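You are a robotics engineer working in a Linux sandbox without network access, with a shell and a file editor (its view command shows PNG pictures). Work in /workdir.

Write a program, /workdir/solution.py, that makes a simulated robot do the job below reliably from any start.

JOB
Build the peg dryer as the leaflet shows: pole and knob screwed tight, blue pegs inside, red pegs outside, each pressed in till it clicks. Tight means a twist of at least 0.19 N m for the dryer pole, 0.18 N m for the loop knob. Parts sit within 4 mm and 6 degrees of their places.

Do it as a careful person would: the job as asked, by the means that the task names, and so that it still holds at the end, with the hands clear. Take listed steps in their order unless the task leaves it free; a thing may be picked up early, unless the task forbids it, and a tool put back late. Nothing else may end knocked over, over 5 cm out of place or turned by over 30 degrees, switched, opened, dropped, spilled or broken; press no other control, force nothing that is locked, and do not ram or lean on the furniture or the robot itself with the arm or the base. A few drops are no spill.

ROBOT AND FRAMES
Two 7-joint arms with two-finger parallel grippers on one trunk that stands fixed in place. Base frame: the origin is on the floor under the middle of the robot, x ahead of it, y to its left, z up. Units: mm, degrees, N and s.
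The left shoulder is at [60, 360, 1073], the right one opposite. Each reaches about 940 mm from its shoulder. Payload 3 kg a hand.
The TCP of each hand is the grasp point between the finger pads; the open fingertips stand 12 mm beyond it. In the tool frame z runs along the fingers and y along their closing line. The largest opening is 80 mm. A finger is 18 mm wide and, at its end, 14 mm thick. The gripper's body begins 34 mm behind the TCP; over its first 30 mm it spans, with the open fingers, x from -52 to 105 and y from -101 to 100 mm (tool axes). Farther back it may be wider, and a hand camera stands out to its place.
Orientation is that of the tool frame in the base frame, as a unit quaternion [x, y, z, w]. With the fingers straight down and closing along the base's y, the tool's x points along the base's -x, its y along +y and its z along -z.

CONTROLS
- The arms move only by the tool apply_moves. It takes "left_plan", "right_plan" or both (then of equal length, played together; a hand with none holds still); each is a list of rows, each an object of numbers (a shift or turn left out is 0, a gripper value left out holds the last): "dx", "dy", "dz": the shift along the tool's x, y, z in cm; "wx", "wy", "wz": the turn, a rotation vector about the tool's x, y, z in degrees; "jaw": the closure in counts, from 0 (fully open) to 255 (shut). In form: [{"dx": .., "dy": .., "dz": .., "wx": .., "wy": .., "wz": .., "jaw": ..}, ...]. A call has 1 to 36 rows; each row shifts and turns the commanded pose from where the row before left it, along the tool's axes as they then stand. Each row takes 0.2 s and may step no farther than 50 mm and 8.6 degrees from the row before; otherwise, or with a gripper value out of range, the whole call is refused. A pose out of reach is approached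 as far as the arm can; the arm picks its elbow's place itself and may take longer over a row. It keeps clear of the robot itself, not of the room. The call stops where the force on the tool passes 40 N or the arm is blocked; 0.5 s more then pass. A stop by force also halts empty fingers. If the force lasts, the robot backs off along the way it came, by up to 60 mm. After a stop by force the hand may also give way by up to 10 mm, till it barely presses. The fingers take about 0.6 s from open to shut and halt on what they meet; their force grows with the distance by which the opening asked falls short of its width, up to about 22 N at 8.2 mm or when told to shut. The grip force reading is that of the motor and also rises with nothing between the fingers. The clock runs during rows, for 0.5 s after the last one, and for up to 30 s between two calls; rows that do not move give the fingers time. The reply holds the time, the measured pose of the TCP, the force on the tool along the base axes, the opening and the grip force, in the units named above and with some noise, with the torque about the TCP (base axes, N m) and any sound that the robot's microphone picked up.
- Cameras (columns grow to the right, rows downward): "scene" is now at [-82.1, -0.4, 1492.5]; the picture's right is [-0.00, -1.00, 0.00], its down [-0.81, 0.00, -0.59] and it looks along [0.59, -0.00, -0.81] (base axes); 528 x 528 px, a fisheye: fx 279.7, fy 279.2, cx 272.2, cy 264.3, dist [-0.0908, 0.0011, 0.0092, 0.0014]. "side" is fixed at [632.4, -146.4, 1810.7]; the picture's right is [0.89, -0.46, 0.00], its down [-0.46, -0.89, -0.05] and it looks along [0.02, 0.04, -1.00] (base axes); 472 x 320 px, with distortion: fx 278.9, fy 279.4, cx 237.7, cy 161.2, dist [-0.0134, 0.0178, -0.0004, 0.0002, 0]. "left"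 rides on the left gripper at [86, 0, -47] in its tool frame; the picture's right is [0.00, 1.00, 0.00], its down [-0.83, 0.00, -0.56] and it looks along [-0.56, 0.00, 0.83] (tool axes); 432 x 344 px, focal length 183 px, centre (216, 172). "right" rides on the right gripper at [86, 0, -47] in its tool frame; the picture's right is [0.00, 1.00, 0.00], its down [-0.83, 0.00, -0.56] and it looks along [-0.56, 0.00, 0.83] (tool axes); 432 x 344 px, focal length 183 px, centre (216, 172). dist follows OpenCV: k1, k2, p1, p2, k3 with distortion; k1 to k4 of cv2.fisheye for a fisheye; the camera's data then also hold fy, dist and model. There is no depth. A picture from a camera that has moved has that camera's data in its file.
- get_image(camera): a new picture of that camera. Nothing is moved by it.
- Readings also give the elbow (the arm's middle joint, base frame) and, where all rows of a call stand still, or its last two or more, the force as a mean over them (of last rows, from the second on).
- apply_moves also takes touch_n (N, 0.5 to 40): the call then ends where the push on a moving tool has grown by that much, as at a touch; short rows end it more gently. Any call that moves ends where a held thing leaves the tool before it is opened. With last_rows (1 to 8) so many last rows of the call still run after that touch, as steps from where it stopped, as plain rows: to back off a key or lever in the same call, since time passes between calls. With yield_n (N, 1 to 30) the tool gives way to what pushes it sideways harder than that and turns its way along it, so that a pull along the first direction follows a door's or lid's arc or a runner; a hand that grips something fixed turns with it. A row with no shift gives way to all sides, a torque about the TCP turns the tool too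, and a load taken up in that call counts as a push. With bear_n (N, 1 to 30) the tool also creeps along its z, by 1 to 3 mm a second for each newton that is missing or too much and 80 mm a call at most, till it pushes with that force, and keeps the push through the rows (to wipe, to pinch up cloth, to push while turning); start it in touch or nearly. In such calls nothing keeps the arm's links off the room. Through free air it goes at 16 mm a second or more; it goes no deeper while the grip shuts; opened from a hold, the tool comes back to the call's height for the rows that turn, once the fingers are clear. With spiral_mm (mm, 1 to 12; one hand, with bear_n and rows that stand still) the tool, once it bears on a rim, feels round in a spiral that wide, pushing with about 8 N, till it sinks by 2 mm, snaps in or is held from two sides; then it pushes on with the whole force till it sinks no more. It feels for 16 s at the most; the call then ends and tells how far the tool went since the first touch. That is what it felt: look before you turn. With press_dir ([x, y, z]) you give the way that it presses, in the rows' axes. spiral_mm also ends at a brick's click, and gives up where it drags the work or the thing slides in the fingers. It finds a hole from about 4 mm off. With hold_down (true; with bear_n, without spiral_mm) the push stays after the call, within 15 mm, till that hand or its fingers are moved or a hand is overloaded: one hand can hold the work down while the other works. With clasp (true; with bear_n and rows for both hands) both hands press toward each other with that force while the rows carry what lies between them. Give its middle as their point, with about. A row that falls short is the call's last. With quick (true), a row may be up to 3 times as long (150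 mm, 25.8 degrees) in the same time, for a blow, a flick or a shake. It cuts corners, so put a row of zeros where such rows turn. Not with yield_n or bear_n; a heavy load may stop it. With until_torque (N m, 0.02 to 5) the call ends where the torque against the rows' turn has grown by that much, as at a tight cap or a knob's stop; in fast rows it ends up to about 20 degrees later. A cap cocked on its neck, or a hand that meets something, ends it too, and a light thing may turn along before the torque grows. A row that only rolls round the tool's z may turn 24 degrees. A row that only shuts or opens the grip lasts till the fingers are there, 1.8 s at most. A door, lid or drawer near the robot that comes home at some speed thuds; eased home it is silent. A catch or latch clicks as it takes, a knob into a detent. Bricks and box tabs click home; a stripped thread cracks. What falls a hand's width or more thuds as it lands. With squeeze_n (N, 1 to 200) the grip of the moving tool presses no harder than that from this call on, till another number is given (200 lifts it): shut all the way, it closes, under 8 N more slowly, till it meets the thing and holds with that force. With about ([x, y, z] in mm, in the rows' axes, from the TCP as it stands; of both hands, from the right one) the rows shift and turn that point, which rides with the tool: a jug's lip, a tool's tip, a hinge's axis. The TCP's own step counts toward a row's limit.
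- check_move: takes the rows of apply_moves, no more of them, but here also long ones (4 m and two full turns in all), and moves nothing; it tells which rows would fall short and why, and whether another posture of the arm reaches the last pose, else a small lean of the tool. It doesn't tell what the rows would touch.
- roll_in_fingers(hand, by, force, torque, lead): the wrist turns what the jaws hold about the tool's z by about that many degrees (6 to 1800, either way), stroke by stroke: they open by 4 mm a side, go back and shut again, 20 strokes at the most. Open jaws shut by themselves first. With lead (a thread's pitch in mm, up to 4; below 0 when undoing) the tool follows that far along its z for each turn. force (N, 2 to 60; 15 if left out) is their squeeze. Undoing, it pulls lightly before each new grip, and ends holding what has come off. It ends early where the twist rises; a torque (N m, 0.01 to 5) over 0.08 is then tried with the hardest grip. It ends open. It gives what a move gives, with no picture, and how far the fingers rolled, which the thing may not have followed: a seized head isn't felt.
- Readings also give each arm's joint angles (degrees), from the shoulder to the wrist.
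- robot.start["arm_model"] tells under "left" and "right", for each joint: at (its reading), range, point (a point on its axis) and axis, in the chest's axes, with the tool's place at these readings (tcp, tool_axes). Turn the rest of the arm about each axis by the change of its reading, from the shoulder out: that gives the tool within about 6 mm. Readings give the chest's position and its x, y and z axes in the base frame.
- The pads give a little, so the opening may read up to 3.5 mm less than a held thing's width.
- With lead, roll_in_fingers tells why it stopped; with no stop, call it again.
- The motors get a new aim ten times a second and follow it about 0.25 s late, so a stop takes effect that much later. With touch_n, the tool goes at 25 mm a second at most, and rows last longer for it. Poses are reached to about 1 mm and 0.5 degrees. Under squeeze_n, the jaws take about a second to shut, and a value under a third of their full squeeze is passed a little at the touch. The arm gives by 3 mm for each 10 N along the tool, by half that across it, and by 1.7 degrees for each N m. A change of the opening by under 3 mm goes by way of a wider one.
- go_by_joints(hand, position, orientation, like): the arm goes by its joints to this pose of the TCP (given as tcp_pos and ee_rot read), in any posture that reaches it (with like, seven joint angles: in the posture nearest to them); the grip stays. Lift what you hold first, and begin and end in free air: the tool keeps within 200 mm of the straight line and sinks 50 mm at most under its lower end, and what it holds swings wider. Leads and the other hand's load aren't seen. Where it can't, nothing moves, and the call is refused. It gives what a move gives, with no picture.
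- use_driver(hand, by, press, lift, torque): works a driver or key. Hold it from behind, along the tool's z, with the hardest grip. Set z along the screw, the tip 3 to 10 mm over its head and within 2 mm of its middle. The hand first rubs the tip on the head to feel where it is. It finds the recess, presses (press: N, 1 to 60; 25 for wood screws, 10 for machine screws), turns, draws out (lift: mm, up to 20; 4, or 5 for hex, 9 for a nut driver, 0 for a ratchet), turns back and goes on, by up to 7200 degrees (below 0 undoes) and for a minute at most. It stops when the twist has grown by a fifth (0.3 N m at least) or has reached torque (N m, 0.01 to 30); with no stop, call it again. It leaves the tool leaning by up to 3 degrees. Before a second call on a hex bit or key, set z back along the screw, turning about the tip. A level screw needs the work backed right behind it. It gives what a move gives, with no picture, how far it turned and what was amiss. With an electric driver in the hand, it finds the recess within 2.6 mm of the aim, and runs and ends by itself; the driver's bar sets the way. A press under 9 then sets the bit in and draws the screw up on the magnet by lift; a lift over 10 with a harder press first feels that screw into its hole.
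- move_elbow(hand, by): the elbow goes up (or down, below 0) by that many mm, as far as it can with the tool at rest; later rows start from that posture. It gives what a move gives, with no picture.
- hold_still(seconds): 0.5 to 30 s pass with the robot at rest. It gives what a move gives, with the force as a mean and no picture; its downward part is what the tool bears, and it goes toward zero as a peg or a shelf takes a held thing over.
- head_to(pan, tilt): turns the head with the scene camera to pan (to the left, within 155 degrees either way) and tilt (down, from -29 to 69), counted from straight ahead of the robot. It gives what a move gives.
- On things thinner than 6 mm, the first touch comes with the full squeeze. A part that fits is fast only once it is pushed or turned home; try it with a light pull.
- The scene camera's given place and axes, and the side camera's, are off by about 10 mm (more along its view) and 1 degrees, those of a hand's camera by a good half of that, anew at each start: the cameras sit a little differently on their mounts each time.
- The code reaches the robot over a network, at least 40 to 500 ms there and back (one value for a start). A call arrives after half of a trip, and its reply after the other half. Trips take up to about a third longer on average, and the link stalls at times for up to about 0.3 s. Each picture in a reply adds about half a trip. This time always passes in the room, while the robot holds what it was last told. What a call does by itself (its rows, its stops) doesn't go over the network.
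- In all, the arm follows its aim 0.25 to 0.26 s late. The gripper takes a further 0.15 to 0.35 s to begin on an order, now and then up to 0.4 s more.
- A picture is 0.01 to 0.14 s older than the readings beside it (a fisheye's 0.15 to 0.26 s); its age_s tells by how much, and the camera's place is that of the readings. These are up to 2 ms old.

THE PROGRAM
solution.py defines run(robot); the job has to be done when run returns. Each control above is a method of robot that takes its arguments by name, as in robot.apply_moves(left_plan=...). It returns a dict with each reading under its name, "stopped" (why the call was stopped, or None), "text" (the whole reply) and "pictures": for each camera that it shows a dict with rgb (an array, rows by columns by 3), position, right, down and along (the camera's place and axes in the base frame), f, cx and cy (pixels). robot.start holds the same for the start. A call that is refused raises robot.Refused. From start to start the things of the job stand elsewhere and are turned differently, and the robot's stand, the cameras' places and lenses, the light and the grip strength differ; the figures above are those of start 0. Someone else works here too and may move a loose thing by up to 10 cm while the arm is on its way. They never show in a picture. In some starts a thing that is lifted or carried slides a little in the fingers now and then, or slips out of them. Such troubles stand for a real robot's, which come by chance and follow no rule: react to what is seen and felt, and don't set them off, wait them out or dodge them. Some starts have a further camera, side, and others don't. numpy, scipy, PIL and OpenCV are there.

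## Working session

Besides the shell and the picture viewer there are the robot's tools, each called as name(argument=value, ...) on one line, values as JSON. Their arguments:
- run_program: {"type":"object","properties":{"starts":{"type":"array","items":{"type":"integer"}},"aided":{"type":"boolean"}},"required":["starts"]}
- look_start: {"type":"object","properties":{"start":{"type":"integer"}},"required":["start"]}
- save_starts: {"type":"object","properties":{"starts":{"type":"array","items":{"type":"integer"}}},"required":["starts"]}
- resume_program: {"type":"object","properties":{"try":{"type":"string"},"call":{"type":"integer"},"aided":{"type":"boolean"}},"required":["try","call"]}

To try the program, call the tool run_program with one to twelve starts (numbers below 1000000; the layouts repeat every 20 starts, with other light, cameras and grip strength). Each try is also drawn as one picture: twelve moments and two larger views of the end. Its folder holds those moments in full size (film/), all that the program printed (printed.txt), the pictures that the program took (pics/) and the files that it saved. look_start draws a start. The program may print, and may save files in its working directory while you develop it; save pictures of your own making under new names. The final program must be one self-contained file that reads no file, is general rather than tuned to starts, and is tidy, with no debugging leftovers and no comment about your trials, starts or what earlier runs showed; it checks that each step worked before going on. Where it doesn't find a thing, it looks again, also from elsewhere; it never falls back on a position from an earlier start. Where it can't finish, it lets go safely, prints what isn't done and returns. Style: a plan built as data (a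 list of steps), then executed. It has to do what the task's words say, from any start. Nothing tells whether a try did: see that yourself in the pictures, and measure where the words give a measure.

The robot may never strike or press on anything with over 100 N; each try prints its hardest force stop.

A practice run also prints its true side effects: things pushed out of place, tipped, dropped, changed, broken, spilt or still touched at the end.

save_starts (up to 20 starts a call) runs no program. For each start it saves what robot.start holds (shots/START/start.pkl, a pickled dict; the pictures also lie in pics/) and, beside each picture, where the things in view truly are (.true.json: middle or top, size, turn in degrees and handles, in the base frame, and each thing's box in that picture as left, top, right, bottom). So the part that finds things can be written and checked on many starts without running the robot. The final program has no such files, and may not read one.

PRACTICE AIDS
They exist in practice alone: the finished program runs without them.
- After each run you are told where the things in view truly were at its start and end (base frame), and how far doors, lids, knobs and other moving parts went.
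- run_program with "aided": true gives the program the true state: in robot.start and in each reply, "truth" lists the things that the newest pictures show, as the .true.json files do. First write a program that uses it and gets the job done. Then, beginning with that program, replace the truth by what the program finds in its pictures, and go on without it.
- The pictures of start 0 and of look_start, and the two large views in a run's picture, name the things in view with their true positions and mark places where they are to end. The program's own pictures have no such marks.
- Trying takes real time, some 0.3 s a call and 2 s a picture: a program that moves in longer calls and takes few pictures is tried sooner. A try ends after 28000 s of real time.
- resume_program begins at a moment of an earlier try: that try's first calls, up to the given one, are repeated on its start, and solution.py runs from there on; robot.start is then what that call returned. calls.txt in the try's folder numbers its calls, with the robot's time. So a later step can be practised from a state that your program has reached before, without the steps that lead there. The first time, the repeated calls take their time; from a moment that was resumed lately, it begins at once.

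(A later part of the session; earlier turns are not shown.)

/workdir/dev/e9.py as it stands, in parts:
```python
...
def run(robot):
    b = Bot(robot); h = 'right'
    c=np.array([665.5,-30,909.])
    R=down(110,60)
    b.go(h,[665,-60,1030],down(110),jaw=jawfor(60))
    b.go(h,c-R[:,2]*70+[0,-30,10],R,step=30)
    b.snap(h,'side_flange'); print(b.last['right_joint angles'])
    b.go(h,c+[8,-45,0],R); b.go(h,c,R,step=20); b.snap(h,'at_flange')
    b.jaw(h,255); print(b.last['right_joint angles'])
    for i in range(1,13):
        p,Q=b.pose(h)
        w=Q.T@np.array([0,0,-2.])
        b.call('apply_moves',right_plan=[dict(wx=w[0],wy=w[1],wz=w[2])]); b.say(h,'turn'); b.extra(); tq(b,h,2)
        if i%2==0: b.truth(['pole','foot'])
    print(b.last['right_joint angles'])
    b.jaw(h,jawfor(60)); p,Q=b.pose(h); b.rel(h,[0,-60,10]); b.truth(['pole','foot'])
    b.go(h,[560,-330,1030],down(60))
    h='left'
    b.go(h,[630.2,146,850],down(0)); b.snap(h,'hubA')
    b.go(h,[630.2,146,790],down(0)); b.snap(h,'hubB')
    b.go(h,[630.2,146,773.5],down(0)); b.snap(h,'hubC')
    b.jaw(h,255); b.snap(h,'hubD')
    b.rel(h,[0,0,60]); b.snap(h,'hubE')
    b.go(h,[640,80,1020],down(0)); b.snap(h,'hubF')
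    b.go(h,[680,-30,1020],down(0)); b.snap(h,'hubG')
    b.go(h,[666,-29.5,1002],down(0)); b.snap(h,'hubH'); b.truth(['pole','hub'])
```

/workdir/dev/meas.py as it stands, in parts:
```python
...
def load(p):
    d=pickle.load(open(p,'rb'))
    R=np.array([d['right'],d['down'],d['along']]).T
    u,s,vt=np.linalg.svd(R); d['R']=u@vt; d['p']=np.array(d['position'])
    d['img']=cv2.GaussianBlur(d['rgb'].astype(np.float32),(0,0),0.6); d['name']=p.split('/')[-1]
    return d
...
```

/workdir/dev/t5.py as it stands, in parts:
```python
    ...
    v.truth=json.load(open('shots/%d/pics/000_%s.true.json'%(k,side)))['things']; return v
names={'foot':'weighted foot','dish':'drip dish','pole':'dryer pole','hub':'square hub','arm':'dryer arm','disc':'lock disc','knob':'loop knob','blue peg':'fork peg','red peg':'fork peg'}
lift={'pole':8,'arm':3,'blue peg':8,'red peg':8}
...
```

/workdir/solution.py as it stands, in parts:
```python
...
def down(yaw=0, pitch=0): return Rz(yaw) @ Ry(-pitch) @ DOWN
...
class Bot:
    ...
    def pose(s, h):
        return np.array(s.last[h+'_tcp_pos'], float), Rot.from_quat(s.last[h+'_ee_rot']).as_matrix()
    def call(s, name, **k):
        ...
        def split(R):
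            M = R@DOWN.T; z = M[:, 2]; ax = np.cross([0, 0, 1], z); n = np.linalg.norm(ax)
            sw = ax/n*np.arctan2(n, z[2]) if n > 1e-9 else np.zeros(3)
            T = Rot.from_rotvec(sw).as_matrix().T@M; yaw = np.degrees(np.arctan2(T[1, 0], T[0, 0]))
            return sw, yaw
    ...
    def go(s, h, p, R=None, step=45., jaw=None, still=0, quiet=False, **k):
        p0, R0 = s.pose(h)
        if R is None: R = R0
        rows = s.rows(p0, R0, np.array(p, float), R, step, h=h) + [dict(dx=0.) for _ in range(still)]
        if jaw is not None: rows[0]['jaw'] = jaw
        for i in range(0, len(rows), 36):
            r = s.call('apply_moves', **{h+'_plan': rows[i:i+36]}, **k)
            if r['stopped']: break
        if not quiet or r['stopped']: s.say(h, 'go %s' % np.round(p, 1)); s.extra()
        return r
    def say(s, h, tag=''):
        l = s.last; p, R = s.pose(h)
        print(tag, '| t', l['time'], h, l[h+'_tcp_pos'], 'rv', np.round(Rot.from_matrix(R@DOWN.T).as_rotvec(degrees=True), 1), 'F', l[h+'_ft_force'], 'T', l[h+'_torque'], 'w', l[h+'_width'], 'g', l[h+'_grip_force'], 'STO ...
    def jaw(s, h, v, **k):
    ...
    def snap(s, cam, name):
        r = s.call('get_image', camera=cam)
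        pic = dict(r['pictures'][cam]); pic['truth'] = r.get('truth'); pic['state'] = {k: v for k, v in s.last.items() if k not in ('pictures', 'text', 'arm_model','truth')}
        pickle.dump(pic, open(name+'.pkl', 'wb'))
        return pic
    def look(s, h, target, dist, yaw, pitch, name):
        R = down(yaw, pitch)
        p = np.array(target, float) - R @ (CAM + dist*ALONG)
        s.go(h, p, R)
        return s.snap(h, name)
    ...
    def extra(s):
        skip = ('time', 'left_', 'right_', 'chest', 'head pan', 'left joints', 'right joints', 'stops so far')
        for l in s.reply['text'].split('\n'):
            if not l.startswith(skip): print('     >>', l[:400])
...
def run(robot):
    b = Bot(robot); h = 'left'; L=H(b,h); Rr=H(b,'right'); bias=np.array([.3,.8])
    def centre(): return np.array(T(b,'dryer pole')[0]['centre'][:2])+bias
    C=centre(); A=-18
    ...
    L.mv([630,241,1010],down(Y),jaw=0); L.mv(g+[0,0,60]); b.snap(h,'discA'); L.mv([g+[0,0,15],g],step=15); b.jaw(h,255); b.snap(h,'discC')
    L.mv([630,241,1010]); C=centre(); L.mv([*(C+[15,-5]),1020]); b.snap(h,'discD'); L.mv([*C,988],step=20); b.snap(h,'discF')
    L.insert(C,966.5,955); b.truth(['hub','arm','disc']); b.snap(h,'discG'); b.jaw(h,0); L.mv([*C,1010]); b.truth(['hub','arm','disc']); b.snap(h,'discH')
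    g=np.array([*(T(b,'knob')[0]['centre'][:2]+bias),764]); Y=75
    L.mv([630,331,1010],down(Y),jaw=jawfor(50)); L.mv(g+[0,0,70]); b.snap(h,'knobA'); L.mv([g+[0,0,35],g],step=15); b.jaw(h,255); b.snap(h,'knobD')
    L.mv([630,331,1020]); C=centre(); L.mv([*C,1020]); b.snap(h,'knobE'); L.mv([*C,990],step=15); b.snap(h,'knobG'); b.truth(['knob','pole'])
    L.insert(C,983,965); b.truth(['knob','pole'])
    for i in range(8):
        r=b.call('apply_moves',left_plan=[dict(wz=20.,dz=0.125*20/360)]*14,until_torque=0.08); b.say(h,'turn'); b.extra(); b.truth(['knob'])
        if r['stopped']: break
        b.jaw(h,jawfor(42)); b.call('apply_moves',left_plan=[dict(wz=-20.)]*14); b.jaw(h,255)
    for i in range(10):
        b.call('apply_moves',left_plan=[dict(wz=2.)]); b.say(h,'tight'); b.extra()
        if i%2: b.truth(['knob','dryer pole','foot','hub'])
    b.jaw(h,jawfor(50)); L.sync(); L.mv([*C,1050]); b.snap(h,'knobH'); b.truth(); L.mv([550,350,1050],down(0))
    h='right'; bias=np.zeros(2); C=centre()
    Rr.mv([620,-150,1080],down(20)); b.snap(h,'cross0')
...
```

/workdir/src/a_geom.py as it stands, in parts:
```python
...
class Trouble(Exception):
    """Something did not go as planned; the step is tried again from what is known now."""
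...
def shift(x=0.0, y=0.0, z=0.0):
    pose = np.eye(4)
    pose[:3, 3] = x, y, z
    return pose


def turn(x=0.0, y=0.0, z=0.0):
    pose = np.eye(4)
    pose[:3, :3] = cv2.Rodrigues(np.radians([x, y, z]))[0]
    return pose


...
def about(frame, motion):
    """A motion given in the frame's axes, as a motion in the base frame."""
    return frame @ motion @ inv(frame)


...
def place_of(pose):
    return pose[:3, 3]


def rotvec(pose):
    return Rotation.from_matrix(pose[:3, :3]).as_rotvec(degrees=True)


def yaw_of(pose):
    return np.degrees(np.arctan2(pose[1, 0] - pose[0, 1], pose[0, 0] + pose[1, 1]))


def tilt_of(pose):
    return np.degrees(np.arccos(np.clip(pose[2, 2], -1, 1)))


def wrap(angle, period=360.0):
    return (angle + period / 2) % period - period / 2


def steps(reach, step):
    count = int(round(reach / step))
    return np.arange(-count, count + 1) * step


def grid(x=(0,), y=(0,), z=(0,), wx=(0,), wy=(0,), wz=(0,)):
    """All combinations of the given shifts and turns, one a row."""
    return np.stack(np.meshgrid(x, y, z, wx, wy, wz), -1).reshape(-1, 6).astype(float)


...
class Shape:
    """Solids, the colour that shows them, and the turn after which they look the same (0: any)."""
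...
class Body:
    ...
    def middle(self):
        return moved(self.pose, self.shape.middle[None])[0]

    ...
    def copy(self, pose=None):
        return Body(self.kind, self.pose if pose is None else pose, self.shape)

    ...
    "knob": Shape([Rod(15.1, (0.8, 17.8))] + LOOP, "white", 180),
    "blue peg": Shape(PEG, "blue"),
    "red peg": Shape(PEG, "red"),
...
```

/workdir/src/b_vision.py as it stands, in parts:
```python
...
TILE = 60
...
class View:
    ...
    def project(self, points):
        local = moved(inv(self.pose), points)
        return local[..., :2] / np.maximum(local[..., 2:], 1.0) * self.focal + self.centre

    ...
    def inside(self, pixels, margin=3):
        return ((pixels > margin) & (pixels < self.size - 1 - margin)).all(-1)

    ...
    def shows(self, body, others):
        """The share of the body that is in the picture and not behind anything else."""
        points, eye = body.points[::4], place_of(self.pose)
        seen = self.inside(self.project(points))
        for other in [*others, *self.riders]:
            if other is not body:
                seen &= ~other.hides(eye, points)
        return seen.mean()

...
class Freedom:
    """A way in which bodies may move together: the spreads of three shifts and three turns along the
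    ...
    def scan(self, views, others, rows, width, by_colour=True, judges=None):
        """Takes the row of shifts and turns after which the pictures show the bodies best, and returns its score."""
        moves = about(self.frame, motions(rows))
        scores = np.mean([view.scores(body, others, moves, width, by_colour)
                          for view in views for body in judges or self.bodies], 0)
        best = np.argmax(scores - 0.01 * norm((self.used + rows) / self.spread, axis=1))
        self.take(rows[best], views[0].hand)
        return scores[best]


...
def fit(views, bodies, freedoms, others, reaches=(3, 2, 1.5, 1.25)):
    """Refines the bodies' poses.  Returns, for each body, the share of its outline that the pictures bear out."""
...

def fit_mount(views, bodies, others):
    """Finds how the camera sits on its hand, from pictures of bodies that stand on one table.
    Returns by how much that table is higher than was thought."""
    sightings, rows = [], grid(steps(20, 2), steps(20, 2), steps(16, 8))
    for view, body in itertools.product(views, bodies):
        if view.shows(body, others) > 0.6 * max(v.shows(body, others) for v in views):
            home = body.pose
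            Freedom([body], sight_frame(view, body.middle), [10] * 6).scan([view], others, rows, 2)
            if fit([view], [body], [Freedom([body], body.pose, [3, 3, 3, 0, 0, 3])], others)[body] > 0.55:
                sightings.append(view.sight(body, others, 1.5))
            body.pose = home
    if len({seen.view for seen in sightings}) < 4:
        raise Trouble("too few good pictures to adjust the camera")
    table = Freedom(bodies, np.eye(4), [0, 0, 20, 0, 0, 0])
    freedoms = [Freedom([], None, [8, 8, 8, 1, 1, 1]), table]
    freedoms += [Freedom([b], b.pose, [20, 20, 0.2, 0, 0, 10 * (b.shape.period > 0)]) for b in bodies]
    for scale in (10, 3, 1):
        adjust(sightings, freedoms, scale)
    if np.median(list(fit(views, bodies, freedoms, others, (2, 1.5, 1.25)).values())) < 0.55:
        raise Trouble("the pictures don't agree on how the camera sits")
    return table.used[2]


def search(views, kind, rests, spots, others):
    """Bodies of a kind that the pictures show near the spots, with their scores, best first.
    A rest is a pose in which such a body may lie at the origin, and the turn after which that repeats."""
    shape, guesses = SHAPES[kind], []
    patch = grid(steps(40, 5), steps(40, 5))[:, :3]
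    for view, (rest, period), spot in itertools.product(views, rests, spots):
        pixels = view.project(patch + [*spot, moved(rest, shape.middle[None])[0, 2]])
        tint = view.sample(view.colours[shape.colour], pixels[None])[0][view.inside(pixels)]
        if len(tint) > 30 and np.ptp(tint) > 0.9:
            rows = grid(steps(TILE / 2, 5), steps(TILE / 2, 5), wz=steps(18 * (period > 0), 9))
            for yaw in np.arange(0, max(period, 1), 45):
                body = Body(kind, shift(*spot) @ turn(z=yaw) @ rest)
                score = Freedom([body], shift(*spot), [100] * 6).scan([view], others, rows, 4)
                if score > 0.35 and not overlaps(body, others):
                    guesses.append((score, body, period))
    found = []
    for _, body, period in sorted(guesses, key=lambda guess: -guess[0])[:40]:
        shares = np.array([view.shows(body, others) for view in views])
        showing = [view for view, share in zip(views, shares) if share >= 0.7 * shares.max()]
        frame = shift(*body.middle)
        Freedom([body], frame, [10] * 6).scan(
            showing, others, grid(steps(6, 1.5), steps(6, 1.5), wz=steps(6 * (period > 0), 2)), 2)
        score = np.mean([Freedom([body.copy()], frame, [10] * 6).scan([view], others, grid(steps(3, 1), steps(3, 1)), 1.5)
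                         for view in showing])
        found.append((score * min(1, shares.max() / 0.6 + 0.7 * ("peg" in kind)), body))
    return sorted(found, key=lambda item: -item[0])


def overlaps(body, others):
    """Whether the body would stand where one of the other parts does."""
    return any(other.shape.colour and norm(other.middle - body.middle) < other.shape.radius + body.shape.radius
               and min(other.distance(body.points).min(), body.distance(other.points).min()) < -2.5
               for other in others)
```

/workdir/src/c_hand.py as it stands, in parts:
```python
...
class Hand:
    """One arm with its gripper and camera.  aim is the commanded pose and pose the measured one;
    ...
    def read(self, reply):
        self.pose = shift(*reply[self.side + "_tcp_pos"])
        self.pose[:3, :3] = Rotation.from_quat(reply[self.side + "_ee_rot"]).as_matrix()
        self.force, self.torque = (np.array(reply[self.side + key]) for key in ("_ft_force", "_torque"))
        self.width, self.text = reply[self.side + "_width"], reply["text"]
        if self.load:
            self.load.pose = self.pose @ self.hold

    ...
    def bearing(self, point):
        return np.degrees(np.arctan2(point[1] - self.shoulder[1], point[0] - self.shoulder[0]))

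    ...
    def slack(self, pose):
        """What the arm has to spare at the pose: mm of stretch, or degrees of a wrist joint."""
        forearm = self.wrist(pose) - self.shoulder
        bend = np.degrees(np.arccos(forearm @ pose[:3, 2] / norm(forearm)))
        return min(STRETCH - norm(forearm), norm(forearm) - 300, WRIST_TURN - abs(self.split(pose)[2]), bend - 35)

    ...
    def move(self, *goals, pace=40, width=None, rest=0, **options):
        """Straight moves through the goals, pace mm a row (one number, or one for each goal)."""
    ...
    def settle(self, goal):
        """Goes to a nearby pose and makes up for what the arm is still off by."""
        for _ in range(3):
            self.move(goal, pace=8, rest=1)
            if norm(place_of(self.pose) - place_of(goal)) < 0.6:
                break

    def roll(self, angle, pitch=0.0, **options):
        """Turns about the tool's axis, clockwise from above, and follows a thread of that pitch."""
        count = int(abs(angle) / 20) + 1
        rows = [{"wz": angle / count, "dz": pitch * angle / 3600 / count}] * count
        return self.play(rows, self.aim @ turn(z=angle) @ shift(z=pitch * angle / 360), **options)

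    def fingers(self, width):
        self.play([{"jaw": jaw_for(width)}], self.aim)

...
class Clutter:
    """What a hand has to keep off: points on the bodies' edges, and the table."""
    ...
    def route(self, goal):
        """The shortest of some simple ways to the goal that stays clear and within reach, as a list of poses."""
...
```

```bash
cd /workdir; python3 - <<'EOF'
p='src/b_vision.py'; s=open(p).read()
s=s.replace('''        """The share of the body that is in the picture and not behind anything else."""
        points, eye = body.points[::4], place_of(self.pose)
        seen = self.inside(self.project(points))
        for other in [*others, *self.riders]:
            if other is not body:
''','''        """The share of the body that is in the picture and not behind the hand or another part."""
        points, eye = body.points[::4], place_of(self.pose)
        seen = self.inside(self.project(points))
        for other in [other for other in others if other.shape.colour] + self.riders:
            if other is not body:
''')
s=s.replace(''' + 0.7 * ("peg" in kind))''',')')
open(p,'w').write(s)
EOF
cat > src/d_job.py <<'EOF'
# ----------------------------------------------------------------------------------------
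# The job

TABLE_HEIGHT = 750
WORK_SPOT = np.array([660, -30])
STANDOFF = 60
TIGHT, TIGHT_ENOUGH = 0.29, 0.22
RACK_HEIGHT = 62

# Height of the fingertips on the upright part, its width there, the opening to take it with, how far to lift it,
# and how high above the table it waits.
Grip = namedtuple("Grip", "tips width opening lift stand")
GRIPS = {
    "foot": Grip(15.5, 28, 48, 8, 0),
    "dish": Grip(4.5, 3.5, 26, 30, 0),
    "pole": Grip(153, 12, 34, 35, 8),
    "hub": Grip(14, 56, 80, 30, 0),
    "arm": Grip(18.5, 22, 38, 35, 3),
    "disc": Grip(1.5, 54, 78, 30, 0),
    "knob": Grip(3, 30, 50, 30, 0),
    "blue peg": Grip(55.5, 20, 34, 74, 8),
    "red peg": Grip(55.5, 20, 34, 74, 8),
}

# A part's place: the part it goes on, the pose of the opening in that part's frame, how far the new part's
# origin ends below that opening, how far above its end it begins to go in, and how far above its end it may stop.
Seat = namedtuple("Seat", "name kind onto mouth depth entry play pitch", defaults=[0])

# Sideways tries, along and across the camera's direction, where a part catches on the way in.
NUDGES = [(0, 0), (0.8, 0), (-0.8, 0), (0, 0.7), (0, -0.7), (1.7, 0), (-1.7, 0), (1, 1), (-1, -1), (1, -1), (-1, 1),
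          (2.6, 0), (-2.6, 0), (0, 1.6), (0, -1.6)]


def styles(kind):
    """The ways to grip an upright part, as a cost and a tool pose in the part's frame."""
    leans = (0,) if kind in ("pole", "knob", "arm") else (0, 15, 30)
    spots = {"dish": [(0, 68.2), (0, -68.2)], "arm": [(18, 0)]}.get(kind, [(0, 0)])
    return [(0.8 * lean, shift(*spot, GRIPS[kind].tips + 12 * np.cos(np.radians(lean)) + 9 * np.sin(np.radians(lean)))
             @ down(0, lean)) for lean in leans for spot in spots]


def spins(period):
    return [turn(z=angle) for angle in range(0, 360, period or 15)]


def viewpoint(target, yaw, pitch, distance):
    """The tool pose from which the camera looks straight at the target."""
    return shift(*target) @ down(yaw, pitch) @ shift(*-place_of(CAMERA @ shift(z=distance)))


class Job:
    def __init__(self, robot):
        self.hands = {side: Hand(robot, side) for side in ("left", "right")}
        self.hand = None
        self.table, self.tables = TABLE_HEIGHT, {}
        self.loose, self.fixtures, self.built = [], [], {}
        self.tight = set()

    @property
    def bodies(self):
        return self.loose + self.fixtures + list(self.built.values())

    # Getting about

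    def clutter(self, width, without=(), loaded=True):
        return Clutter(self.hand, [b for b in self.bodies if b not in without], self.table, width, loaded)

    def travel(self, goal, width=None):
        way = self.clutter(max(self.hand.width, width or 0)).route(goal)
        self.hand.move(*way, width=width, rest=2)

    def park(self, hand):
        return shift(470, 400 * hand.sign, self.table + 300) @ down(0)

    def begin(self):
        for hand in self.hands.values():
            rest = self.park(hand)
            hand.move(shift(z=max(0, rest[2, 3] - hand.aim[2, 3])) @ hand.aim, rest, width=80)

    def take_over(self, side):
        """Parks the other hand.  Each arm has its own idea of the table's height."""
        if self.hand is not self.hands[side]:
            if self.hand:
                self.travel(self.park(self.hand))
            self.hand = self.hands[side]
            self.raise_table(self.tables.get(side, self.table) - self.table)

    def raise_table(self, rise):
        self.table += rise
        for body in self.bodies:
            body.pose = shift(z=rise) @ body.pose

    def look_round(self, target, stations):
        """Pictures of the target from those stations (wrist turn, pitch, distance, sideways shift) that can be reached."""
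        hand, views = self.hand, []
        clutter = self.clutter(80)
        for twist, pitch, distance, aside in stations:
            yaw = hand.bearing(target) - hand.sign * (45 + twist)
            poses = [viewpoint(target, yaw, pitch, distance + more) @ shift(y=aside) for more in (0, 30, 60, 90)]
            poses = [pose for pose in poses if hand.slack(pose) > 3 and clutter.gap(pose) > 20]
            if poses:
                self.travel(poses[0], 80)
                views.append(hand.look())
        return views

    # Finding the parts

    def overview(self, stations):
        views = []
        for x, y, height, yaw in stations:
            self.travel(shift(x, y * self.hand.sign, self.table + height) @ down(yaw * self.hand.sign, 8), 80)
            views.append(self.hand.look())
        return views

    def spots(self, near=None, reach=150):
        spots = [np.array(spot) for spot in itertools.product(range(540, 961, TILE), range(-600, 601, TILE))]
        return [spot for spot in spots if norm(spot - self.hand.shoulder[:2]) < 880
                and (near is None or norm(spot - near[:2]) < reach)]

    def find(self, views, kind, count, spots):
        """Adds up to count parts of a kind to the known ones, and returns those."""
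        shape, others, found = SHAPES[kind], self.bodies, []
        rest = shift(-shape.middle[0], 0, self.table + GRIPS[kind].stand)
        if "peg" in kind:
            others = others + [Body("rack", shift(750, 0, self.table), Shape([box(500, 1300, (0, RACK_HEIGHT))]))]
        for score, body in search(views, kind, [(rest, min(shape.period, 180))], spots, others):
            if len(found) < count and score > 0.6 and not overlaps(body, self.bodies):
                if kind == "arm":
                    self.tell_ends(views, body)
                found.append(body)
                self.loose.append(body)
        return found

    def tell_ends(self, views, arm):
        """An arm's outline is nearly the same either way round; its holes tell which way it lies."""
        rivals = [arm.copy(), arm.copy(about(shift(*arm.middle), turn(z=180)) @ arm.pose)]
        rows, others = grid(steps(3, 1), steps(3, 1), wz=steps(2, 1)), [b for b in self.bodies if b is not arm]
        scores = [sum(Freedom([rival.copy()], shift(*arm.middle), [10] * 6).scan([view], others, rows, 1, False)
                      for view in views) for rival in rivals]
        arm.pose = rivals[int(np.argmax(scores))].pose

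    def survey(self, wanted, marks):
        """Finds this hand's parts, then adjusts its camera on them."""
        self.loose = [part for part in self.loose if part.kind not in wanted]
        for stations in ([(540, 170, 280, 0), (540, 340, 280, 0)], [(620, 90, 260, 25), (620, 400, 260, -25)],
                         [(600, -20, 290, 0), (680, 250, 280, 0)]):
            views = self.overview(stations)
            for kind, count in wanted.items():
                count -= sum(part.kind == kind for part in self.loose)
                if count:
                    self.find(views, kind, count, self.spots())
            parts = [part for part in self.loose if part.kind in wanted]
            if len(parts) == sum(wanted.values()):
                break
        else:
            raise Trouble("not all parts are to be seen")
        self.place_rack()
        target = np.mean([part.middle + [0, 0, part.shape.height / 2] for part in parts if part.kind in marks], 0)
        views += self.look_round(target, [(-125, 0, 160, 0), (-45, 25, 180, 50), (-45, -22, 180, -50),
                                          (40, 15, 150, 0), (40, 0, 230, 70), (130, 0, 160, 0)])
        rise = fit_mount(views, parts, self.bodies)
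        for body in self.bodies:
            if body not in parts:
                body.pose = shift(z=rise) @ body.pose
        self.table = self.tables[self.hand.side] = self.table + rise
        self.place_rack()

    def place_rack(self):
        heads = np.float32([part.middle[:2] for part in self.loose if "peg" in part.kind])
        if len(heads):
            centre, (length, width), yaw = cv2.minAreaRect(heads)
            shape = Shape([box(length + 44, width + 44, (0, RACK_HEIGHT))])
            self.fixtures = [Body("rack", shift(*centre, self.table) @ turn(z=yaw), shape)]

    def locate(self, part, view, reach):
        """Measures a loose part anew.  If it is gone, it is looked for nearby and the step starts afresh."""
        others, home, turning = self.bodies, part.pose, part.shape.period > 0
        freedom = Freedom([part], shift(*part.middle), [5, 5, 0.2, 0, 0, 5 * turning])
        score = freedom.scan([view], others, grid(steps(reach, 1.5), steps(reach, 1.5), wz=steps(reach * turning, 1.5)), 1.5)
        if score > 0.5 and fit([view], [part], [freedom], others)[part] > 0.45:
            return norm(place_of(part.pose) - place_of(home))
        self.loose.remove(part)
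        self.find([view], part.kind, 1, self.spots(place_of(home)))
        raise Trouble("the %s is no longer where it was" % part.kind)

    def next_part(self, kind):
        """The loose part of that kind which is nearest to the work, looked for again if none is known."""
        for stations in ([], [(540, 170, 280, 0), (540, 340, 280, 0)], [(620, 90, 290, 25), (620, 400, 260, -25)]):
            if stations:
                self.find(self.overview(stations), kind, 1, self.spots())
            parts = [part for part in self.loose if part.kind == kind]
            if parts:
                return min(parts, key=lambda part: norm(part.middle[:2] - WORK_SPOT))
        raise Trouble("no %s is to be seen" % kind)

    # Watching the dryer and the part in the fingers

    def track_dryer(self, views, rise=0.05):
        """Measures all that is built so far.  Hub and arms have play until the knob is tight."""
        built, others = self.built, self.bodies
        everything = list(built.values())
        base = built.get("dish", built["foot"])
        whole = Freedom(everything, built["foot"].pose, [1.5, 1.5, rise, 0, 0, 0])
        if any(view.shows(base, others) > 0.15 for view in views):
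            if whole.scan(views, others, grid(steps(9, 1.5), steps(9, 1.5)), 1.5, judges=[base]) < 0.35:
                self.refind_dryer(views, base)
        freedoms, give = [whole], 0.15 if "knob" in self.tight else 1
        freedoms += [Freedom([b], b.pose, [0.5, 0.5, 0.2, 0, 0, 0]) for b in everything if b.kind in ("foot", "dish")]
        if "hub" in built:
            hub = built["hub"]
            cross = Freedom([b for b in everything if b.kind not in ("foot", "dish", "pole")], shift(*hub.middle),
                            [0.3, 0.3, 0.1, 2 * give, 2 * give, 6])
            judges = [b for b in everything if b.kind in ("hub", "arm")]
            cross.scan(views, others, grid(wz=steps(24, 0.75)), 1.5, judges=judges)
            freedoms.append(cross)
        for name, body in built.items():
            if body.kind == "arm":
                pegs = [built[seat.name] for seat in SEATS.values() if seat.onto == name and seat.name in built]
                arm = Freedom([body] + pegs, body.pose @ shift(z=17), [0.3, 0.3, 0.2, 1.5 * give, 3 * give, 1.5])
                arm.scan(views, others, grid(wy=steps(8 * give, 1), wz=steps(3, 1)), 1, False, [body])
                freedoms.append(arm)
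            elif body.kind in ("disc", "knob"):
                freedoms.append(Freedom([body], body.pose, [0.3, 0.3, 0.5, 0.5, 0.5, 0]))
        fit(views, [b for b in everything if b.kind != "knob" and "peg" not in b.kind], freedoms, others)
        self.table += whole.used[2]

    def refind_dryer(self, views, base):
        others = [body for body in self.bodies if body not in self.built.values()]
        found = search(views, base.kind, [(shift(z=base.pose[2, 3]), 0)], self.spots(base.middle), others)
        if not found or found[0][0] < 0.4:
            raise Trouble("the dryer is not to be seen")
        way = shift(*(found[0][1].middle - base.middle)[:2])
        for body in self.built.values():
            body.pose = way @ body.pose
        raise Trouble("the dryer has moved")

    def study(self):
        """Measures the dryer from several sides, with the hand that is to work on it."""
        top = max(body.points[:, 2].max() for body in self.built.values())
        target = [*self.built["foot"].middle[:2], top - 50]
        views = self.look_round(target, [(-90, 0, 190, 0), (0, 10, 190, 0), (100, 0, 190, 0)])
        if len(views) < 2:
            raise Trouble("the dryer can't be looked at")
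        self.track_dryer(views, rise=1)
        self.track_dryer(views, rise=1)

    def check_load(self, view):
        """Measures the part in the fingers, which may have slid since it was gripped."""
        hand, (gripper, part), others = self.hand, view.riders, self.bodies
        part.pose = gripper.pose @ hand.gripped
        before = view.project(part.points)
        freedom = Freedom([part], gripper.pose, [3, 0.4, 3, 1, 4, 1])
        freedom.scan([view], others, grid(x=steps(10, 1), z=steps(12, 1), wy=steps(15, 1.5)), 0.8, False)
        slid = np.median(norm(view.project(part.points) - before, axis=1)[view.inside(before)]) > 2.5
        if not slid:
            part.pose = gripper.pose @ hand.gripped
            freedom = Freedom([part], gripper.pose, [0.4, 0.3, 0.4, 0.5, 0.7, 0.5])
        support = fit([view], [part], [freedom], others)[part]
        if support < 0.35 or hand.width < GRIPS[part.kind].width - 4.5:
            raise Trouble("the %s is not properly in the fingers" % part.kind)
        hand.hold = inv(gripper.pose) @ part.pose
        if slid:
            hand.gripped = hand.hold

    # Handling the parts

    def seat_pose(self, seat):
        """Where the part is to end, upright."""
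        if not seat.onto:
            return self.work_spot()
        mouth = self.built[seat.onto].pose @ seat.mouth
        yaw = self.hands["right"].bearing(place_of(mouth)) - 48 if seat.kind == "hub" else yaw_of(mouth)
        return shift(*place_of(mouth)) @ turn(z=yaw) @ shift(z=-seat.depth)

    def work_spot(self):
        """A free place for the foot where both arms reach all round the dryer."""
        points = np.vstack([body.points[:, :2] for body in self.bodies if body.kind != "foot"])
        spots = WORK_SPOT + grid(np.arange(0, 60, 5), steps(80, 5))[:, :2]
        costs = [norm(spot - WORK_SPOT) + 10 * max(0, 96 - norm(points - spot, axis=1).min()) for spot in spots]
        return shift(*spots[np.argmin(costs)], self.table)

    def best_spin(self, seat, hold, yaw, without=()):
        """The cost of the best way to turn the held part at its seat, and that turn."""
        hand, pose = self.hand, self.seat_pose(seat)
        clutter, options = self.clutter(GRIPS[seat.kind].opening, without, loaded=False), []
        for spin in spins(0 if seat.pitch else SHAPES[seat.kind].period):
            tool = pose @ spin @ inv(hold)
            _, tool_yaw, twist = hand.split(tool)
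            cost = clutter.cost([tool, shift(z=seat.entry + 28) @ tool])
            options.append((cost + (-twist / 10 if seat.pitch else abs(tool_yaw - yaw) / 25), spin))
        return min(options, key=lambda option: option[0])

    def best_grasp(self, part, grasps):
        """The cost of the best of the grasps, given in the part's frame, and that grasp."""
        clutter, yaw = self.clutter(GRIPS[part.kind].opening, [part]), self.hand.split(self.hand.aim)[1]
        costs = [clutter.cost([part.pose @ grasp @ shift(z=-back) for back in (0, STANDOFF / 2, STANDOFF)])
                 + abs(self.hand.split(part.pose @ grasp)[1] - yaw) / 25 for grasp in grasps]
        return min(costs), grasps[int(np.argmin(costs))]

    def plan_grasp(self, part, seat):
        options = []
        for cost, style in styles(part.kind):
            if not options or cost < min(option[0] for option in options):
                taking, grasp = self.best_grasp(part, [spin @ style for spin in spins(part.shape.period)])
                if np.isfinite(taking):
                    yaw = self.hand.split(part.pose @ grasp)[1]
                    options.append((cost + taking + self.best_spin(seat, inv(grasp), yaw, [part])[0], grasp))
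        options = [option for option in options if np.isfinite(option[0])]
        return min(options, key=lambda option: option[0])[1] if options else None

    def pick(self, part, grasp, opening, lift):
        hand = self.hand
        self.travel(part.pose @ grasp @ shift(z=-STANDOFF), opening)
        if self.locate(part, hand.look(), 15) > 3:
            self.travel(part.pose @ grasp @ shift(z=-STANDOFF))
            self.locate(part, hand.look(), 6)
        goal = part.pose @ grasp
        if hand.move(goal @ shift(z=-5), goal, pace=(5, 2), rest=1, touch_n=5):
            short = norm(place_of(hand.pose) - place_of(goal))
            hand.move(hand.aim @ shift(z=-1 if short < 4 else -STANDOFF + short), pace=10, rest=1)
            if short >= 4:
                raise Trouble("the fingers met something on the way to the %s" % part.kind)
        self.locate(part, hand.look(), 6)
        off = place_of(inv(hand.pose) @ part.pose @ grasp)
        if norm(off[:2]) > 1.5:
            hand.settle(hand.aim @ shift(*off[:2]))
        hand.fingers(0)
        if not -4.5 < hand.width - GRIPS[part.kind].width < 3:
            raise Trouble("the fingers missed the %s" % part.kind)
        off = inv(hand.pose) @ part.pose @ grasp
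        hand.hold = hand.gripped = shift(off[0, 3], 0, off[2, 3]) @ turn(y=rotvec(off)[1]) @ inv(grasp)
        hand.load = part
        self.loose.remove(part)
        hand.move(shift(z=6) @ hand.aim, shift(z=lift) @ hand.aim, pace=(3, 12), rest=2)
        self.check_load(hand.look())

    def let_go(self, opening):
        hand = self.hand
        hand.load = None
        hand.fingers(opening)
        hand.move(hand.aim @ shift(z=-STANDOFF), pace=15, rest=2)

    def set_down(self, pose, opening):
        """Puts the held part back among the loose ones, at that pose."""
        hand, part = self.hand, self.hand.load
        tool = pose @ inv(hand.hold)
        self.travel(shift(z=10) @ tool)
        hand.move(shift(z=-5) @ tool, pace=2.5, touch_n=3)
        part.pose = pose
        self.loose.append(part)
        self.let_go(opening)

    def draw_nearer(self, part):
        """Takes an arm that lies too far off with a leaning hand, and lays it down nearer."""
        cost, grasp = self.best_grasp(part, [shift(50, 0, 27) @ turn(x=lean) @ down(0) for lean in (-16, 16)])
        if part.kind != "arm" or not np.isfinite(cost):
            raise Trouble("there is no way to grip the %s" % part.kind)
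        side = np.sign(part.pose[:3, 1] @ (self.hand.shoulder - part.middle))
        pose = part.pose @ shift(y=side * 70)
        self.pick(part, grasp, 44, 10)
        self.set_down(pose, 44)

    def bring(self, seat):
        """Carries the held part to just above its seat, looking at both.  Returns the tool's pose at the seat."""
        hand, views = self.hand, []
        cost, spin = self.best_spin(seat, hand.hold, hand.split(hand.aim)[1])
        if not np.isfinite(cost):
            raise Trouble("there is no way to bring the %s to its place" % seat.name)
        for height in (28, 6) if seat.onto else (8,):
            above = shift(z=seat.entry + height) @ self.seat_pose(seat) @ spin @ inv(hand.hold)
            if not views:
                self.travel(above)
            elif hand.move(above, pace=5, rest=2, touch_n=4):
                raise Trouble("the %s met something above its place" % seat.name)
            views.append(hand.look())
            self.check_load(views[-1])
            if seat.onto:
                self.track_dryer(views)
        return self.seat_pose(seat) @ spin @ inv(hand.hold)

    def lower(self, seat, tool):
        """Lowers the held part into its seat by touch, trying a little aside where it catches."""
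        hand, height = self.hand, seat.entry + 2
        ahead = turn(z=hand.split(tool)[1])[:3, :2]
        for nudge in NUDGES:
            goal = shift(*(ahead @ nudge)) @ tool
            hand.settle(shift(z=height + 1.5) @ goal)
            touched = hand.move(shift(z=-5) @ goal, pace=3, touch_n=5)
            height = hand.pose[2, 3] - tool[2, 3]
            if not touched:
                raise Trouble("the %s met nothing at its place" % seat.name)
            if height < seat.play:
                return
        raise Trouble("the %s does not go in" % seat.name)

    def click(self, seat):
        hand = self.hand
        for force in (12, 20, None):
            if "snap" in hand.text or "click" in hand.text:
                return
            if force:
                hand.move(shift(z=-9) @ hand.aim, pace=1, touch_n=force)
        raise Trouble("the %s did not click" % seat.name)

    def start_thread(self, seat):
        """Gives the held part a first turn about its own axis, and tries with a light pull whether it holds."""
        hand = self.hand
        axis, sweep = shift(*hand.load.middle), min(270, hand.split(hand.aim)[2] + 145)
        hand.move(*[shift(z=-seat.pitch * angle / 360) @ about(axis, turn(z=-angle)) @ hand.aim
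                    for angle in np.arange(7.5, sweep + 1, 7.5)])
        rest = hand.aim
        if not hand.move(shift(z=5) @ rest, pace=0.8, touch_n=3):
            raise Trouble("the thread of the %s did not take" % seat.name)
        hand.move(rest, pace=2)

    def run_down(self, seat, height):
        """Screws the part, which stands that high above its seat, down stroke by stroke until it resists."""
        hand, grip = self.hand, GRIPS[seat.kind]
        for _ in range(int(height / seat.pitch * 360 / 290) + 3):
            hand.fingers(grip.width + 16)
            hand.roll(hand.split(hand.aim)[2] - 145)
            place = place_of(self.seat_pose(seat)) + [0, 0, max(height, 0) + grip.tips + 12]
            hand.settle(shift(*place) @ down(hand.split(hand.aim)[1]))
            hand.fingers(0)
            if hand.roll(290, seat.pitch, until_torque=0.08):
                break
            height -= seat.pitch * 290 / 360

    def check_seated(self, seat, views):
        """Whether the pictures show the part, and at its proper height."""
        body = self.built[seat.name]
        others = [other for other in self.bodies if other is not body]
        freedom = Freedom([body.copy()], body.pose, [1, 1, 5, 1, 1, 30])
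        rows = grid(z=np.arange(-2, 12, 0.5), wz=steps(90 * (seat.kind == "knob"), 10))
        score = freedom.scan(views, others, rows, 0.8, False)
        if seat.kind == "knob":
            body.pose = body.pose @ turn(z=freedom.used[5])
        return score > 0.45 and freedom.used[2] < 3

    def install(self, name):
        hand, seat = self.hand, SEATS[name]
        grip = GRIPS[seat.kind]
        if name not in self.built:
            while not hand.load:
                part = self.next_part(seat.kind)
                grasp = self.plan_grasp(part, seat)
                if grasp is None:
                    self.draw_nearer(part)
                else:
                    self.pick(part, grasp, grip.opening, grip.lift)
            part, tool = hand.load, self.bring(seat)
            self.lower(seat, tool)
            if "peg" in seat.kind:
                self.click(seat)
            if seat.pitch:
                self.start_thread(seat)
            height = part.pose[2, 3] - self.seat_pose(seat)[2, 3]
            part.pose = self.seat_pose(seat) @ turn(z=0 if seat.kind in ("hub", "arm") else yaw_of(part.pose))
            self.built[name], hand.load = part, None
            if seat.pitch:
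                self.run_down(seat, height)
            self.let_go(grip.opening)
        views = [hand.look()]
        self.track_dryer(views)
        if not self.check_seated(seat, views):
            print("the %s may not be seated" % name)

    def tighten(self, name, height, width, lean, sweep):
        """Grips a screwed part at that height, leaning as given, and turns it until the torque says it is tight."""
        hand, body, opening = self.hand, self.built[name], width + 22
        axis, clutter = body.pose @ turn(z=-yaw_of(body.pose)), self.clutter(opening)
        options = []
        for spin in spins(0):
            tool = axis @ spin @ shift(z=height) @ down(0, lean)
            turned = [about(axis, turn(z=-angle)) @ tool for angle in np.arange(0, sweep + 1, 15)]
            if all(abs(hand.split(a)[2] - hand.split(b)[2]) < 90 for a, b in zip(turned, turned[1:])):
                cost = clutter.cost(turned + [pose @ shift(z=-STANDOFF) for pose in (turned[0], turned[-1])])
                options.append((cost + abs(hand.split(tool)[2] + 60 * hand.sign - sweep / 2) / 20, tool))
        cost, tool = min(options, key=lambda option: option[0])
        if not np.isfinite(cost):
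            raise Trouble("there is no way to grip the %s for tightening" % name)
        self.travel(tool @ shift(z=-STANDOFF), opening)
        if hand.move(tool, pace=5, touch_n=5):
            raise Trouble("the fingers met something on the way to the %s" % name)
        for _ in range(8):
            hand.settle(tool)
            torque, turned = self.wrench(axis, width, sweep)
            hand.fingers(opening)
            if torque > TIGHT_ENOUGH:
                self.tight.add(name)
                print("%s tightened with %.2f N m" % (name, torque))
                return self.let_go(opening)
            hand.move(*[about(axis, turn(z=-angle)) @ tool for angle in np.arange(turned, 0, -7)], tool)
        raise Trouble("the %s does not get tight" % name)

    def wrench(self, axis, width, sweep):
        """Grips and turns clockwise in small steps.  Returns the greatest torque and how far it turned."""
        hand = self.hand
        zero = hand.twist(4)
        hand.fingers(0)
        if abs(hand.width - width) > 4.5:
            raise Trouble("the fingers missed the part to tighten")
        torque, most, turned = 0.0, 0.0, 0.0
        while turned < sweep and most < TIGHT:
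            angle = np.clip((TIGHT - torque) / 0.03, 2, 7)
            hand.move(about(axis, turn(z=-angle)) @ hand.aim)
            turned, torque = turned + angle, hand.torque[2] - zero
            if torque > TIGHT_ENOUGH - 0.02:
                torque = hand.twist(3) - zero
                most = max(most, torque)
        return most, turned

    def back_off(self):
        """After a trouble: up and away from whatever the hand was at."""
        hand = self.hand
        if not hand.load:
            hand.fingers(min(80, hand.width + 14))
        way = shift(z=30) @ hand.aim if hand.load else hand.aim @ shift(z=-30)
        if hand.slack(way) > 0:
            hand.move(way, pace=10)

    def finish(self):
        self.travel(self.park(self.hand))


# ----------------------------------------------------------------------------------------
# The plan

ARMS = {"arm 1": 0, "arm 2": 180, "arm 3": 90, "arm 4": 270}
SEATS = {seat.name: seat for seat in [
    Seat("foot", "foot", None, None, 0, 0, 3),
    Seat("dish", "dish", "foot", shift(z=14), 0, 22, 3),
    Seat("pole", "pole", "foot", shift(z=22), 0, 14, 9, pitch=1.5),
    Seat("hub", "hub", "pole", shift(z=182), 42, 57, 3),
    *[Seat(name, "arm", "hub", turn(z=angle) @ shift(18, 0, 22), 17, 17, 4) for name, angle in ARMS.items()],
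    Seat("disc", "disc", "pole", shift(z=182), 8, 23, 2.5),
    Seat("knob", "knob", "pole", shift(z=183), 0, 14, 10, pitch=1.25),
    *[Seat("%s on %s" % (kind, name), kind, name, shift(along, 0, 29), 54, 54, 5)
      for kind, along in (("blue peg", 55), ("red peg", 101)) for name in ARMS],
]}

Step = namedtuple("Step", "title hand action details")
PLAN = [
    Step("find the parts on the left", "left", Job.survey,
         dict(wanted={"hub": 1, "disc": 1, "arm": 4, "knob": 1}, marks=("hub", "disc"))),
    Step("find the parts on the right", "right", Job.survey,
         dict(wanted={"foot": 1, "dish": 1, "blue peg": 4, "red peg": 4, "pole": 1}, marks=("blue peg", "red peg"))),
    Step("stand the foot within reach", "right", Job.install, dict(name="foot")),
    Step("lay the dish on the foot", "right", Job.install, dict(name="dish")),
    Step("screw the pole on", "right", Job.install, dict(name="pole")),
    Step("tighten the pole", "right", Job.tighten, dict(name="pole", height=138, width=36, lean=60, sweep=45)),
    Step("measure the pole", "left", Job.study, {}),
    Step("put the hub on", "left", Job.install, dict(name="hub")),
    *[Step("put %s in" % name, "left", Job.install, dict(name=name)) for name in ARMS],
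    Step("lay the disc on", "left", Job.install, dict(name="disc")),
    Step("screw the knob on", "left", Job.install, dict(name="knob")),
    Step("tighten the knob", "left", Job.tighten, dict(name="knob", height=15, width=30, lean=0, sweep=150)),
    Step("measure the arms", "right", Job.study, {}),
    *[Step("press in the " + name, "right", Job.install, dict(name=name)) for name in SEATS if "peg" in name],
    Step("take the hands away", "right", Job.finish, {}),
]
ATTEMPTS = 5


def attempt(job, robot, step):
    for _ in range(ATTEMPTS):
        try:
            job.take_over(step.hand)
            step.action(job, **step.details)
            return True
        except (Trouble, robot.Refused) as trouble:
            print("%s: %s" % (step.title, trouble))
            try:
                job.back_off()
            except (Trouble, robot.Refused):
                pass
    return False


def run(robot):
    job = Job(robot)
    job.begin()
    for index, step in enumerate(PLAN):
        if not attempt(job, robot, step):
            print("Not done:", "; ".join(step.title for step in PLAN[index:]))
            return
        print("done:", step.title)
EOF
cat > dev/wrap.py <<'EOF'


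# ======================= development wrapper (not part of the final program) =======================
import pickle as _pk, time as _tm, traceback as _tb, base64 as _b64, zlib as _zl
np.set_printoptions(precision=2, suppress=True, linewidth=220)
_S = dict(n=0, t=0.0, job=None, views=[], cpu=_tm.process_time(), truth=None)
def _show(T): return np.r_[place_of(T), rotvec(T)]
def _dump(b): return (b.kind, b.pose.copy(), (b.shape.solids[0].high - b.shape.solids[0].low).tolist() if b.kind == 'rack' else None)
def _state(job):
    return dict(table=job.table, tables=dict(job.tables), loose=[_dump(b) for b in job.loose], fixtures=[_dump(b) for b in job.fixtures],
                built={k: _dump(b) for k, b in job.built.items()}, tight=set(job.tight), side=job.hand.side if job.hand else None,
                extra={k: v for k, v in job.__dict__.items() if k not in ('hands', 'hand', 'table', 'tables', 'loose', 'fixtures', 'built', 'tight')},
                hands={s: dict(mount=h.mount.copy(), offset=h.offset.copy(), aim=h.aim.copy(), pose=h.pose.copy(), width=h.width, hold=h.hold, gripped=h.gripped, load=_dump(h.load) if h.load else None) for s, h in job.hands.items()})
def _body(d): return Body(d[0], d[1], Shape([box(d[2][0], d[2][1], (0, d[2][2]))]) if d[2] else None)
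def _restore(job, st):
    job.table, job.tables, job.tight = st['table'], dict(st['tables']), set(st['tight'])
    job.loose = [_body(d) for d in st['loose']]; job.fixtures = [_body(d) for d in st['fixtures']]; job.built = {k: _body(d) for k, d in st['built'].items()}
    job.__dict__.update(st.get('extra', {}))
    for s, h in job.hands.items():
        d = st['hands'][s]
        for k in ('mount', 'offset', 'aim', 'pose', 'width', 'hold', 'gripped'): setattr(h, k, d[k])
        h.load = _body(d['load']) if d['load'] else None
    job.hand = job.hands[st['side']] if st['side'] else None
def _flush():
    for rec in _S['views']:
        rec['after'] = _state(_S['job']); _pk.dump(rec, open('v%04d.pkl' % rec['n'], 'wb'))
    _S['views'] = []
class _Robot:
    def __init__(s, r): s._r = r; s.start = r.start; s.Refused = r.Refused
    def __getattr__(s, name):
        def call(**k):
            _flush(); _S['n'] += 1
            r = getattr(s._r, name)(**k)
            _S['t'] = r.get('time', _S['t'])
            if name == 'get_image':
                pic = dict(r['pictures'][k['camera']]); pic['rgb'] = cv2.imencode('.png', np.asarray(pic['rgb']))[1].tobytes()
                _S['views'].append(dict(n=_S['n'], side=k['camera'], pic=pic, truth=r.get('truth'), before=_state(_S['job']))); _S['truth'] = r.get('truth')
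                print('  #%d look %s' % (_S['n'], k['camera']))
            elif name == 'apply_moves':
                side = 'left' if 'left_plan' in k else 'right'
                ex = [l[:160] for l in r['text'].split('\n') if not l.startswith(('time', 'left_', 'right_', 'chest', 'head pan', 'left joints', 'right joints', 'stops so far')) and 'as much as was asked' not in l and l.strip()]
                T = np.eye(4); T[:3, :3] = Rotation.from_quat(r[side + '_ee_rot']).as_matrix(); T = T @ turn(y=180)
                print('  #%d t%.0f %s%d%s' % (_S['n'], _S['t'], side[0].upper(), len(k[side + '_plan']), ' TOUCH' if r['stopped'] else ''), r[side + '_tcp_pos'], 'yaw %.0f tilt %.1f' % (yaw_of(T), tilt_of(T)),
                      'F', r[side + '_ft_force'], 'T', r[side + '_torque'], 'w', r[side + '_width'], 'q7', r[side + '_joint angles'][6], ('>> ' + ' | '.join(ex)) if ex else '')
            return r
        return call
_NAMES = {'foot': 'weighted foot', 'dish': 'drip dish', 'pole': 'dryer pole', 'hub': 'square hub', 'arm': 'dryer arm', 'disc': 'lock disc', 'knob': 'loop knob', 'blue peg': 'fork peg', 'red peg': 'fork peg'}
def _vs(b):
    c = [t for t in _S['truth'] or [] if t['name'] == _NAMES.get(b.kind)]
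    if not c: return ''
    t = min(c, key=lambda t: norm(b.middle - t['centre']))
    return '(est-true %s tilt %s)' % (np.round(b.middle - t['centre'], 1), t['tilt'])
def _after(cls, name, fn):
    old = getattr(cls, name) if cls else globals()[name]
    def new(*a, **k):
        t = _tm.process_time(); r = old(*a, **k); fn(r, _tm.process_time() - t, *a, **k); return r
    setattr(cls, name, new) if cls else globals().__setitem__(name, new)
_S['scans'] = []
_after(Freedom, 'scan', lambda r, dt, f, *a, **k: _S['scans'].append((r, f.used.copy())))
_after(None, 'fit', lambda r, dt, *a, **k: _S.__setitem__('support', {b.kind[:4]: round(float(v), 2) for b, v in r.items()}))
_after(None, 'search', lambda r, dt, v, kind, *a, **k: print('    search %s %.1fs' % (kind, dt), ['%.2f@%d,%d' % (s, *b.middle[:2]) for s, b in r[:9]]))
_after(None, 'fit_mount', lambda r, dt, v, bodies, o: print('    mount %.1fs' % dt, _show(v[0].hand.mount), 'rise %.2f' % r, 'offset', v[0].hand.offset, len(v), _S['support'], *['\n       %s %s %s' % (b.kind, _show(b.pose)[[0, 1, 2, 5]], _vs(b)) for b in bodies]))
_after(Job, 'locate', lambda r, dt, j, p, *a: print('    locate %s moved %.2f score %.2f' % (p.kind, r, _S['scans'][-1][0]), _S['support'], _show(p.pose)[[0, 1, 2, 5]], _vs(p)))
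_after(Job, 'check_load', lambda r, dt, j, v: print('    load scan %.2f' % _S['scans'][-1][0], _S['scans'][-1][1][[0, 2, 4]], _S['support'], 'SLID' if j.hand.gripped is j.hand.hold else '', 'hold-anchor', _show(j.hand.hold @ inv(j.hand.gripped)), _vs(v.riders[-1]), '%.1fs' % dt))
_after(Job, 'track_dryer', lambda r, dt, j, *a, **k: print('    dryer %.1fs table %.2f' % (dt, j.table), _S['support'], ' '.join('%s%s' % (n[0] + n[-1], np.round(np.r_[place_of(b.pose), yaw_of(b.pose), tilt_of(b.pose)], 1)[:2 if n in ('foot', 'dish', 'pole') else 5]) for n, b in j.built.items() if 'peg' not in n), _vs(j.built.get('pole', j.built['foot']))))
_after(Job, 'check_seated', lambda r, dt, j, seat, v: print('    seated', seat.name, r, 'score %.2f' % _S['scans'][-1][0], _S['scans'][-1][1], _vs(j.built[seat.name])))
_after(Job, 'lower', lambda r, dt, j, seat, tool: print('    lowered', seat.name, 'off', place_of(j.hand.pose) - place_of(tool), 'in tool', place_of(inv(tool) @ j.hand.pose)[:2]))
_after(Clutter, 'route', lambda r, dt, c, g: dt > 0.7 and print('    route %.1fs' % dt))
_after(Job, 'plan_grasp', lambda r, dt, *a: dt > 1 and print('    plan %.1fs' % dt))
_init = Job.__init__
def _newinit(j, robot): _init(j, robot); _S['job'] = j
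Job.__init__ = _newinit
_attempt = attempt
def attempt(job, robot, step):
    i = PLAN.index(step) if step in PLAN else -1
    _pk.dump(dict(state=_state(job), n=_S['n'], step=i), open('s%02d.pkl' % i, 'wb'))
    print('== STEP %d %s (call %d, t %.0f, cpu %.0f)' % (i, step.title, _S['n'], _S['t'], _tm.process_time() - _S['cpu']))
    if i == _STOP: raise SystemExit
    return _attempt(job, robot, step)
_run = run
def run(robot):
    try:
        if _RESUME:
            d = _pk.loads(_zl.decompress(_b64.b64decode(_RESUME))); r = _Robot(robot)
            r.start = d['start']; job = Job(r); _restore(job, d['state']); _S['n'] = d['n']
            for step in PLAN[d['step']:]:
                if not attempt(job, r, step): print('FAILED'); break
        else: _run(_Robot(robot))
    except SystemExit: pass
    except Exception: print(_tb.format_exc())
    _flush(); print('== END t %.0f cpu %.0f' % (_S['t'], _tm.process_time() - _S['cpu']))
EOF
cat > dev/build.py <<'EOF'
"""build.py final | dev [stop=N] [resume=runs/NNN_startK:step] [extra=file]"""
import sys,glob,pickle,zlib,base64
src=''.join(open(f).read() for f in sorted(glob.glob('/workdir/src/[a-y]_*.py')))
o=dict(a.split('=') for a in sys.argv[2:])
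if sys.argv[1]=='dev':
    res=''
    if 'resume' in o:
        run,step=o['resume'].split(':'); d=pickle.load(open('%s/s%02d.pkl'%(run,int(step)),'rb'))
        st=pickle.load(open('/workdir/shots/0/start.pkl','rb')); st['pictures']={k:{'position':v['position']} for k,v in st['pictures'].items()}; d['start']=st
        res=base64.b64encode(zlib.compress(pickle.dumps(d))).decode(); print('resume at call',d['n'])
    src+='\n_STOP=%s\n_RESUME=%r\n'%(o.get('stop','None'),res)+open('/workdir/dev/wrap.py').read()
    if 'extra' in o: src+=open(o['extra']).read()
open('/workdir/solution.py','w').write(src); compile(src,'s','exec'); print(len(src.split('\n')),'lines')
EOF
python3 dev/build.py dev stop=6; python3 -c "
import solution"
```

```text
1415 lines
```

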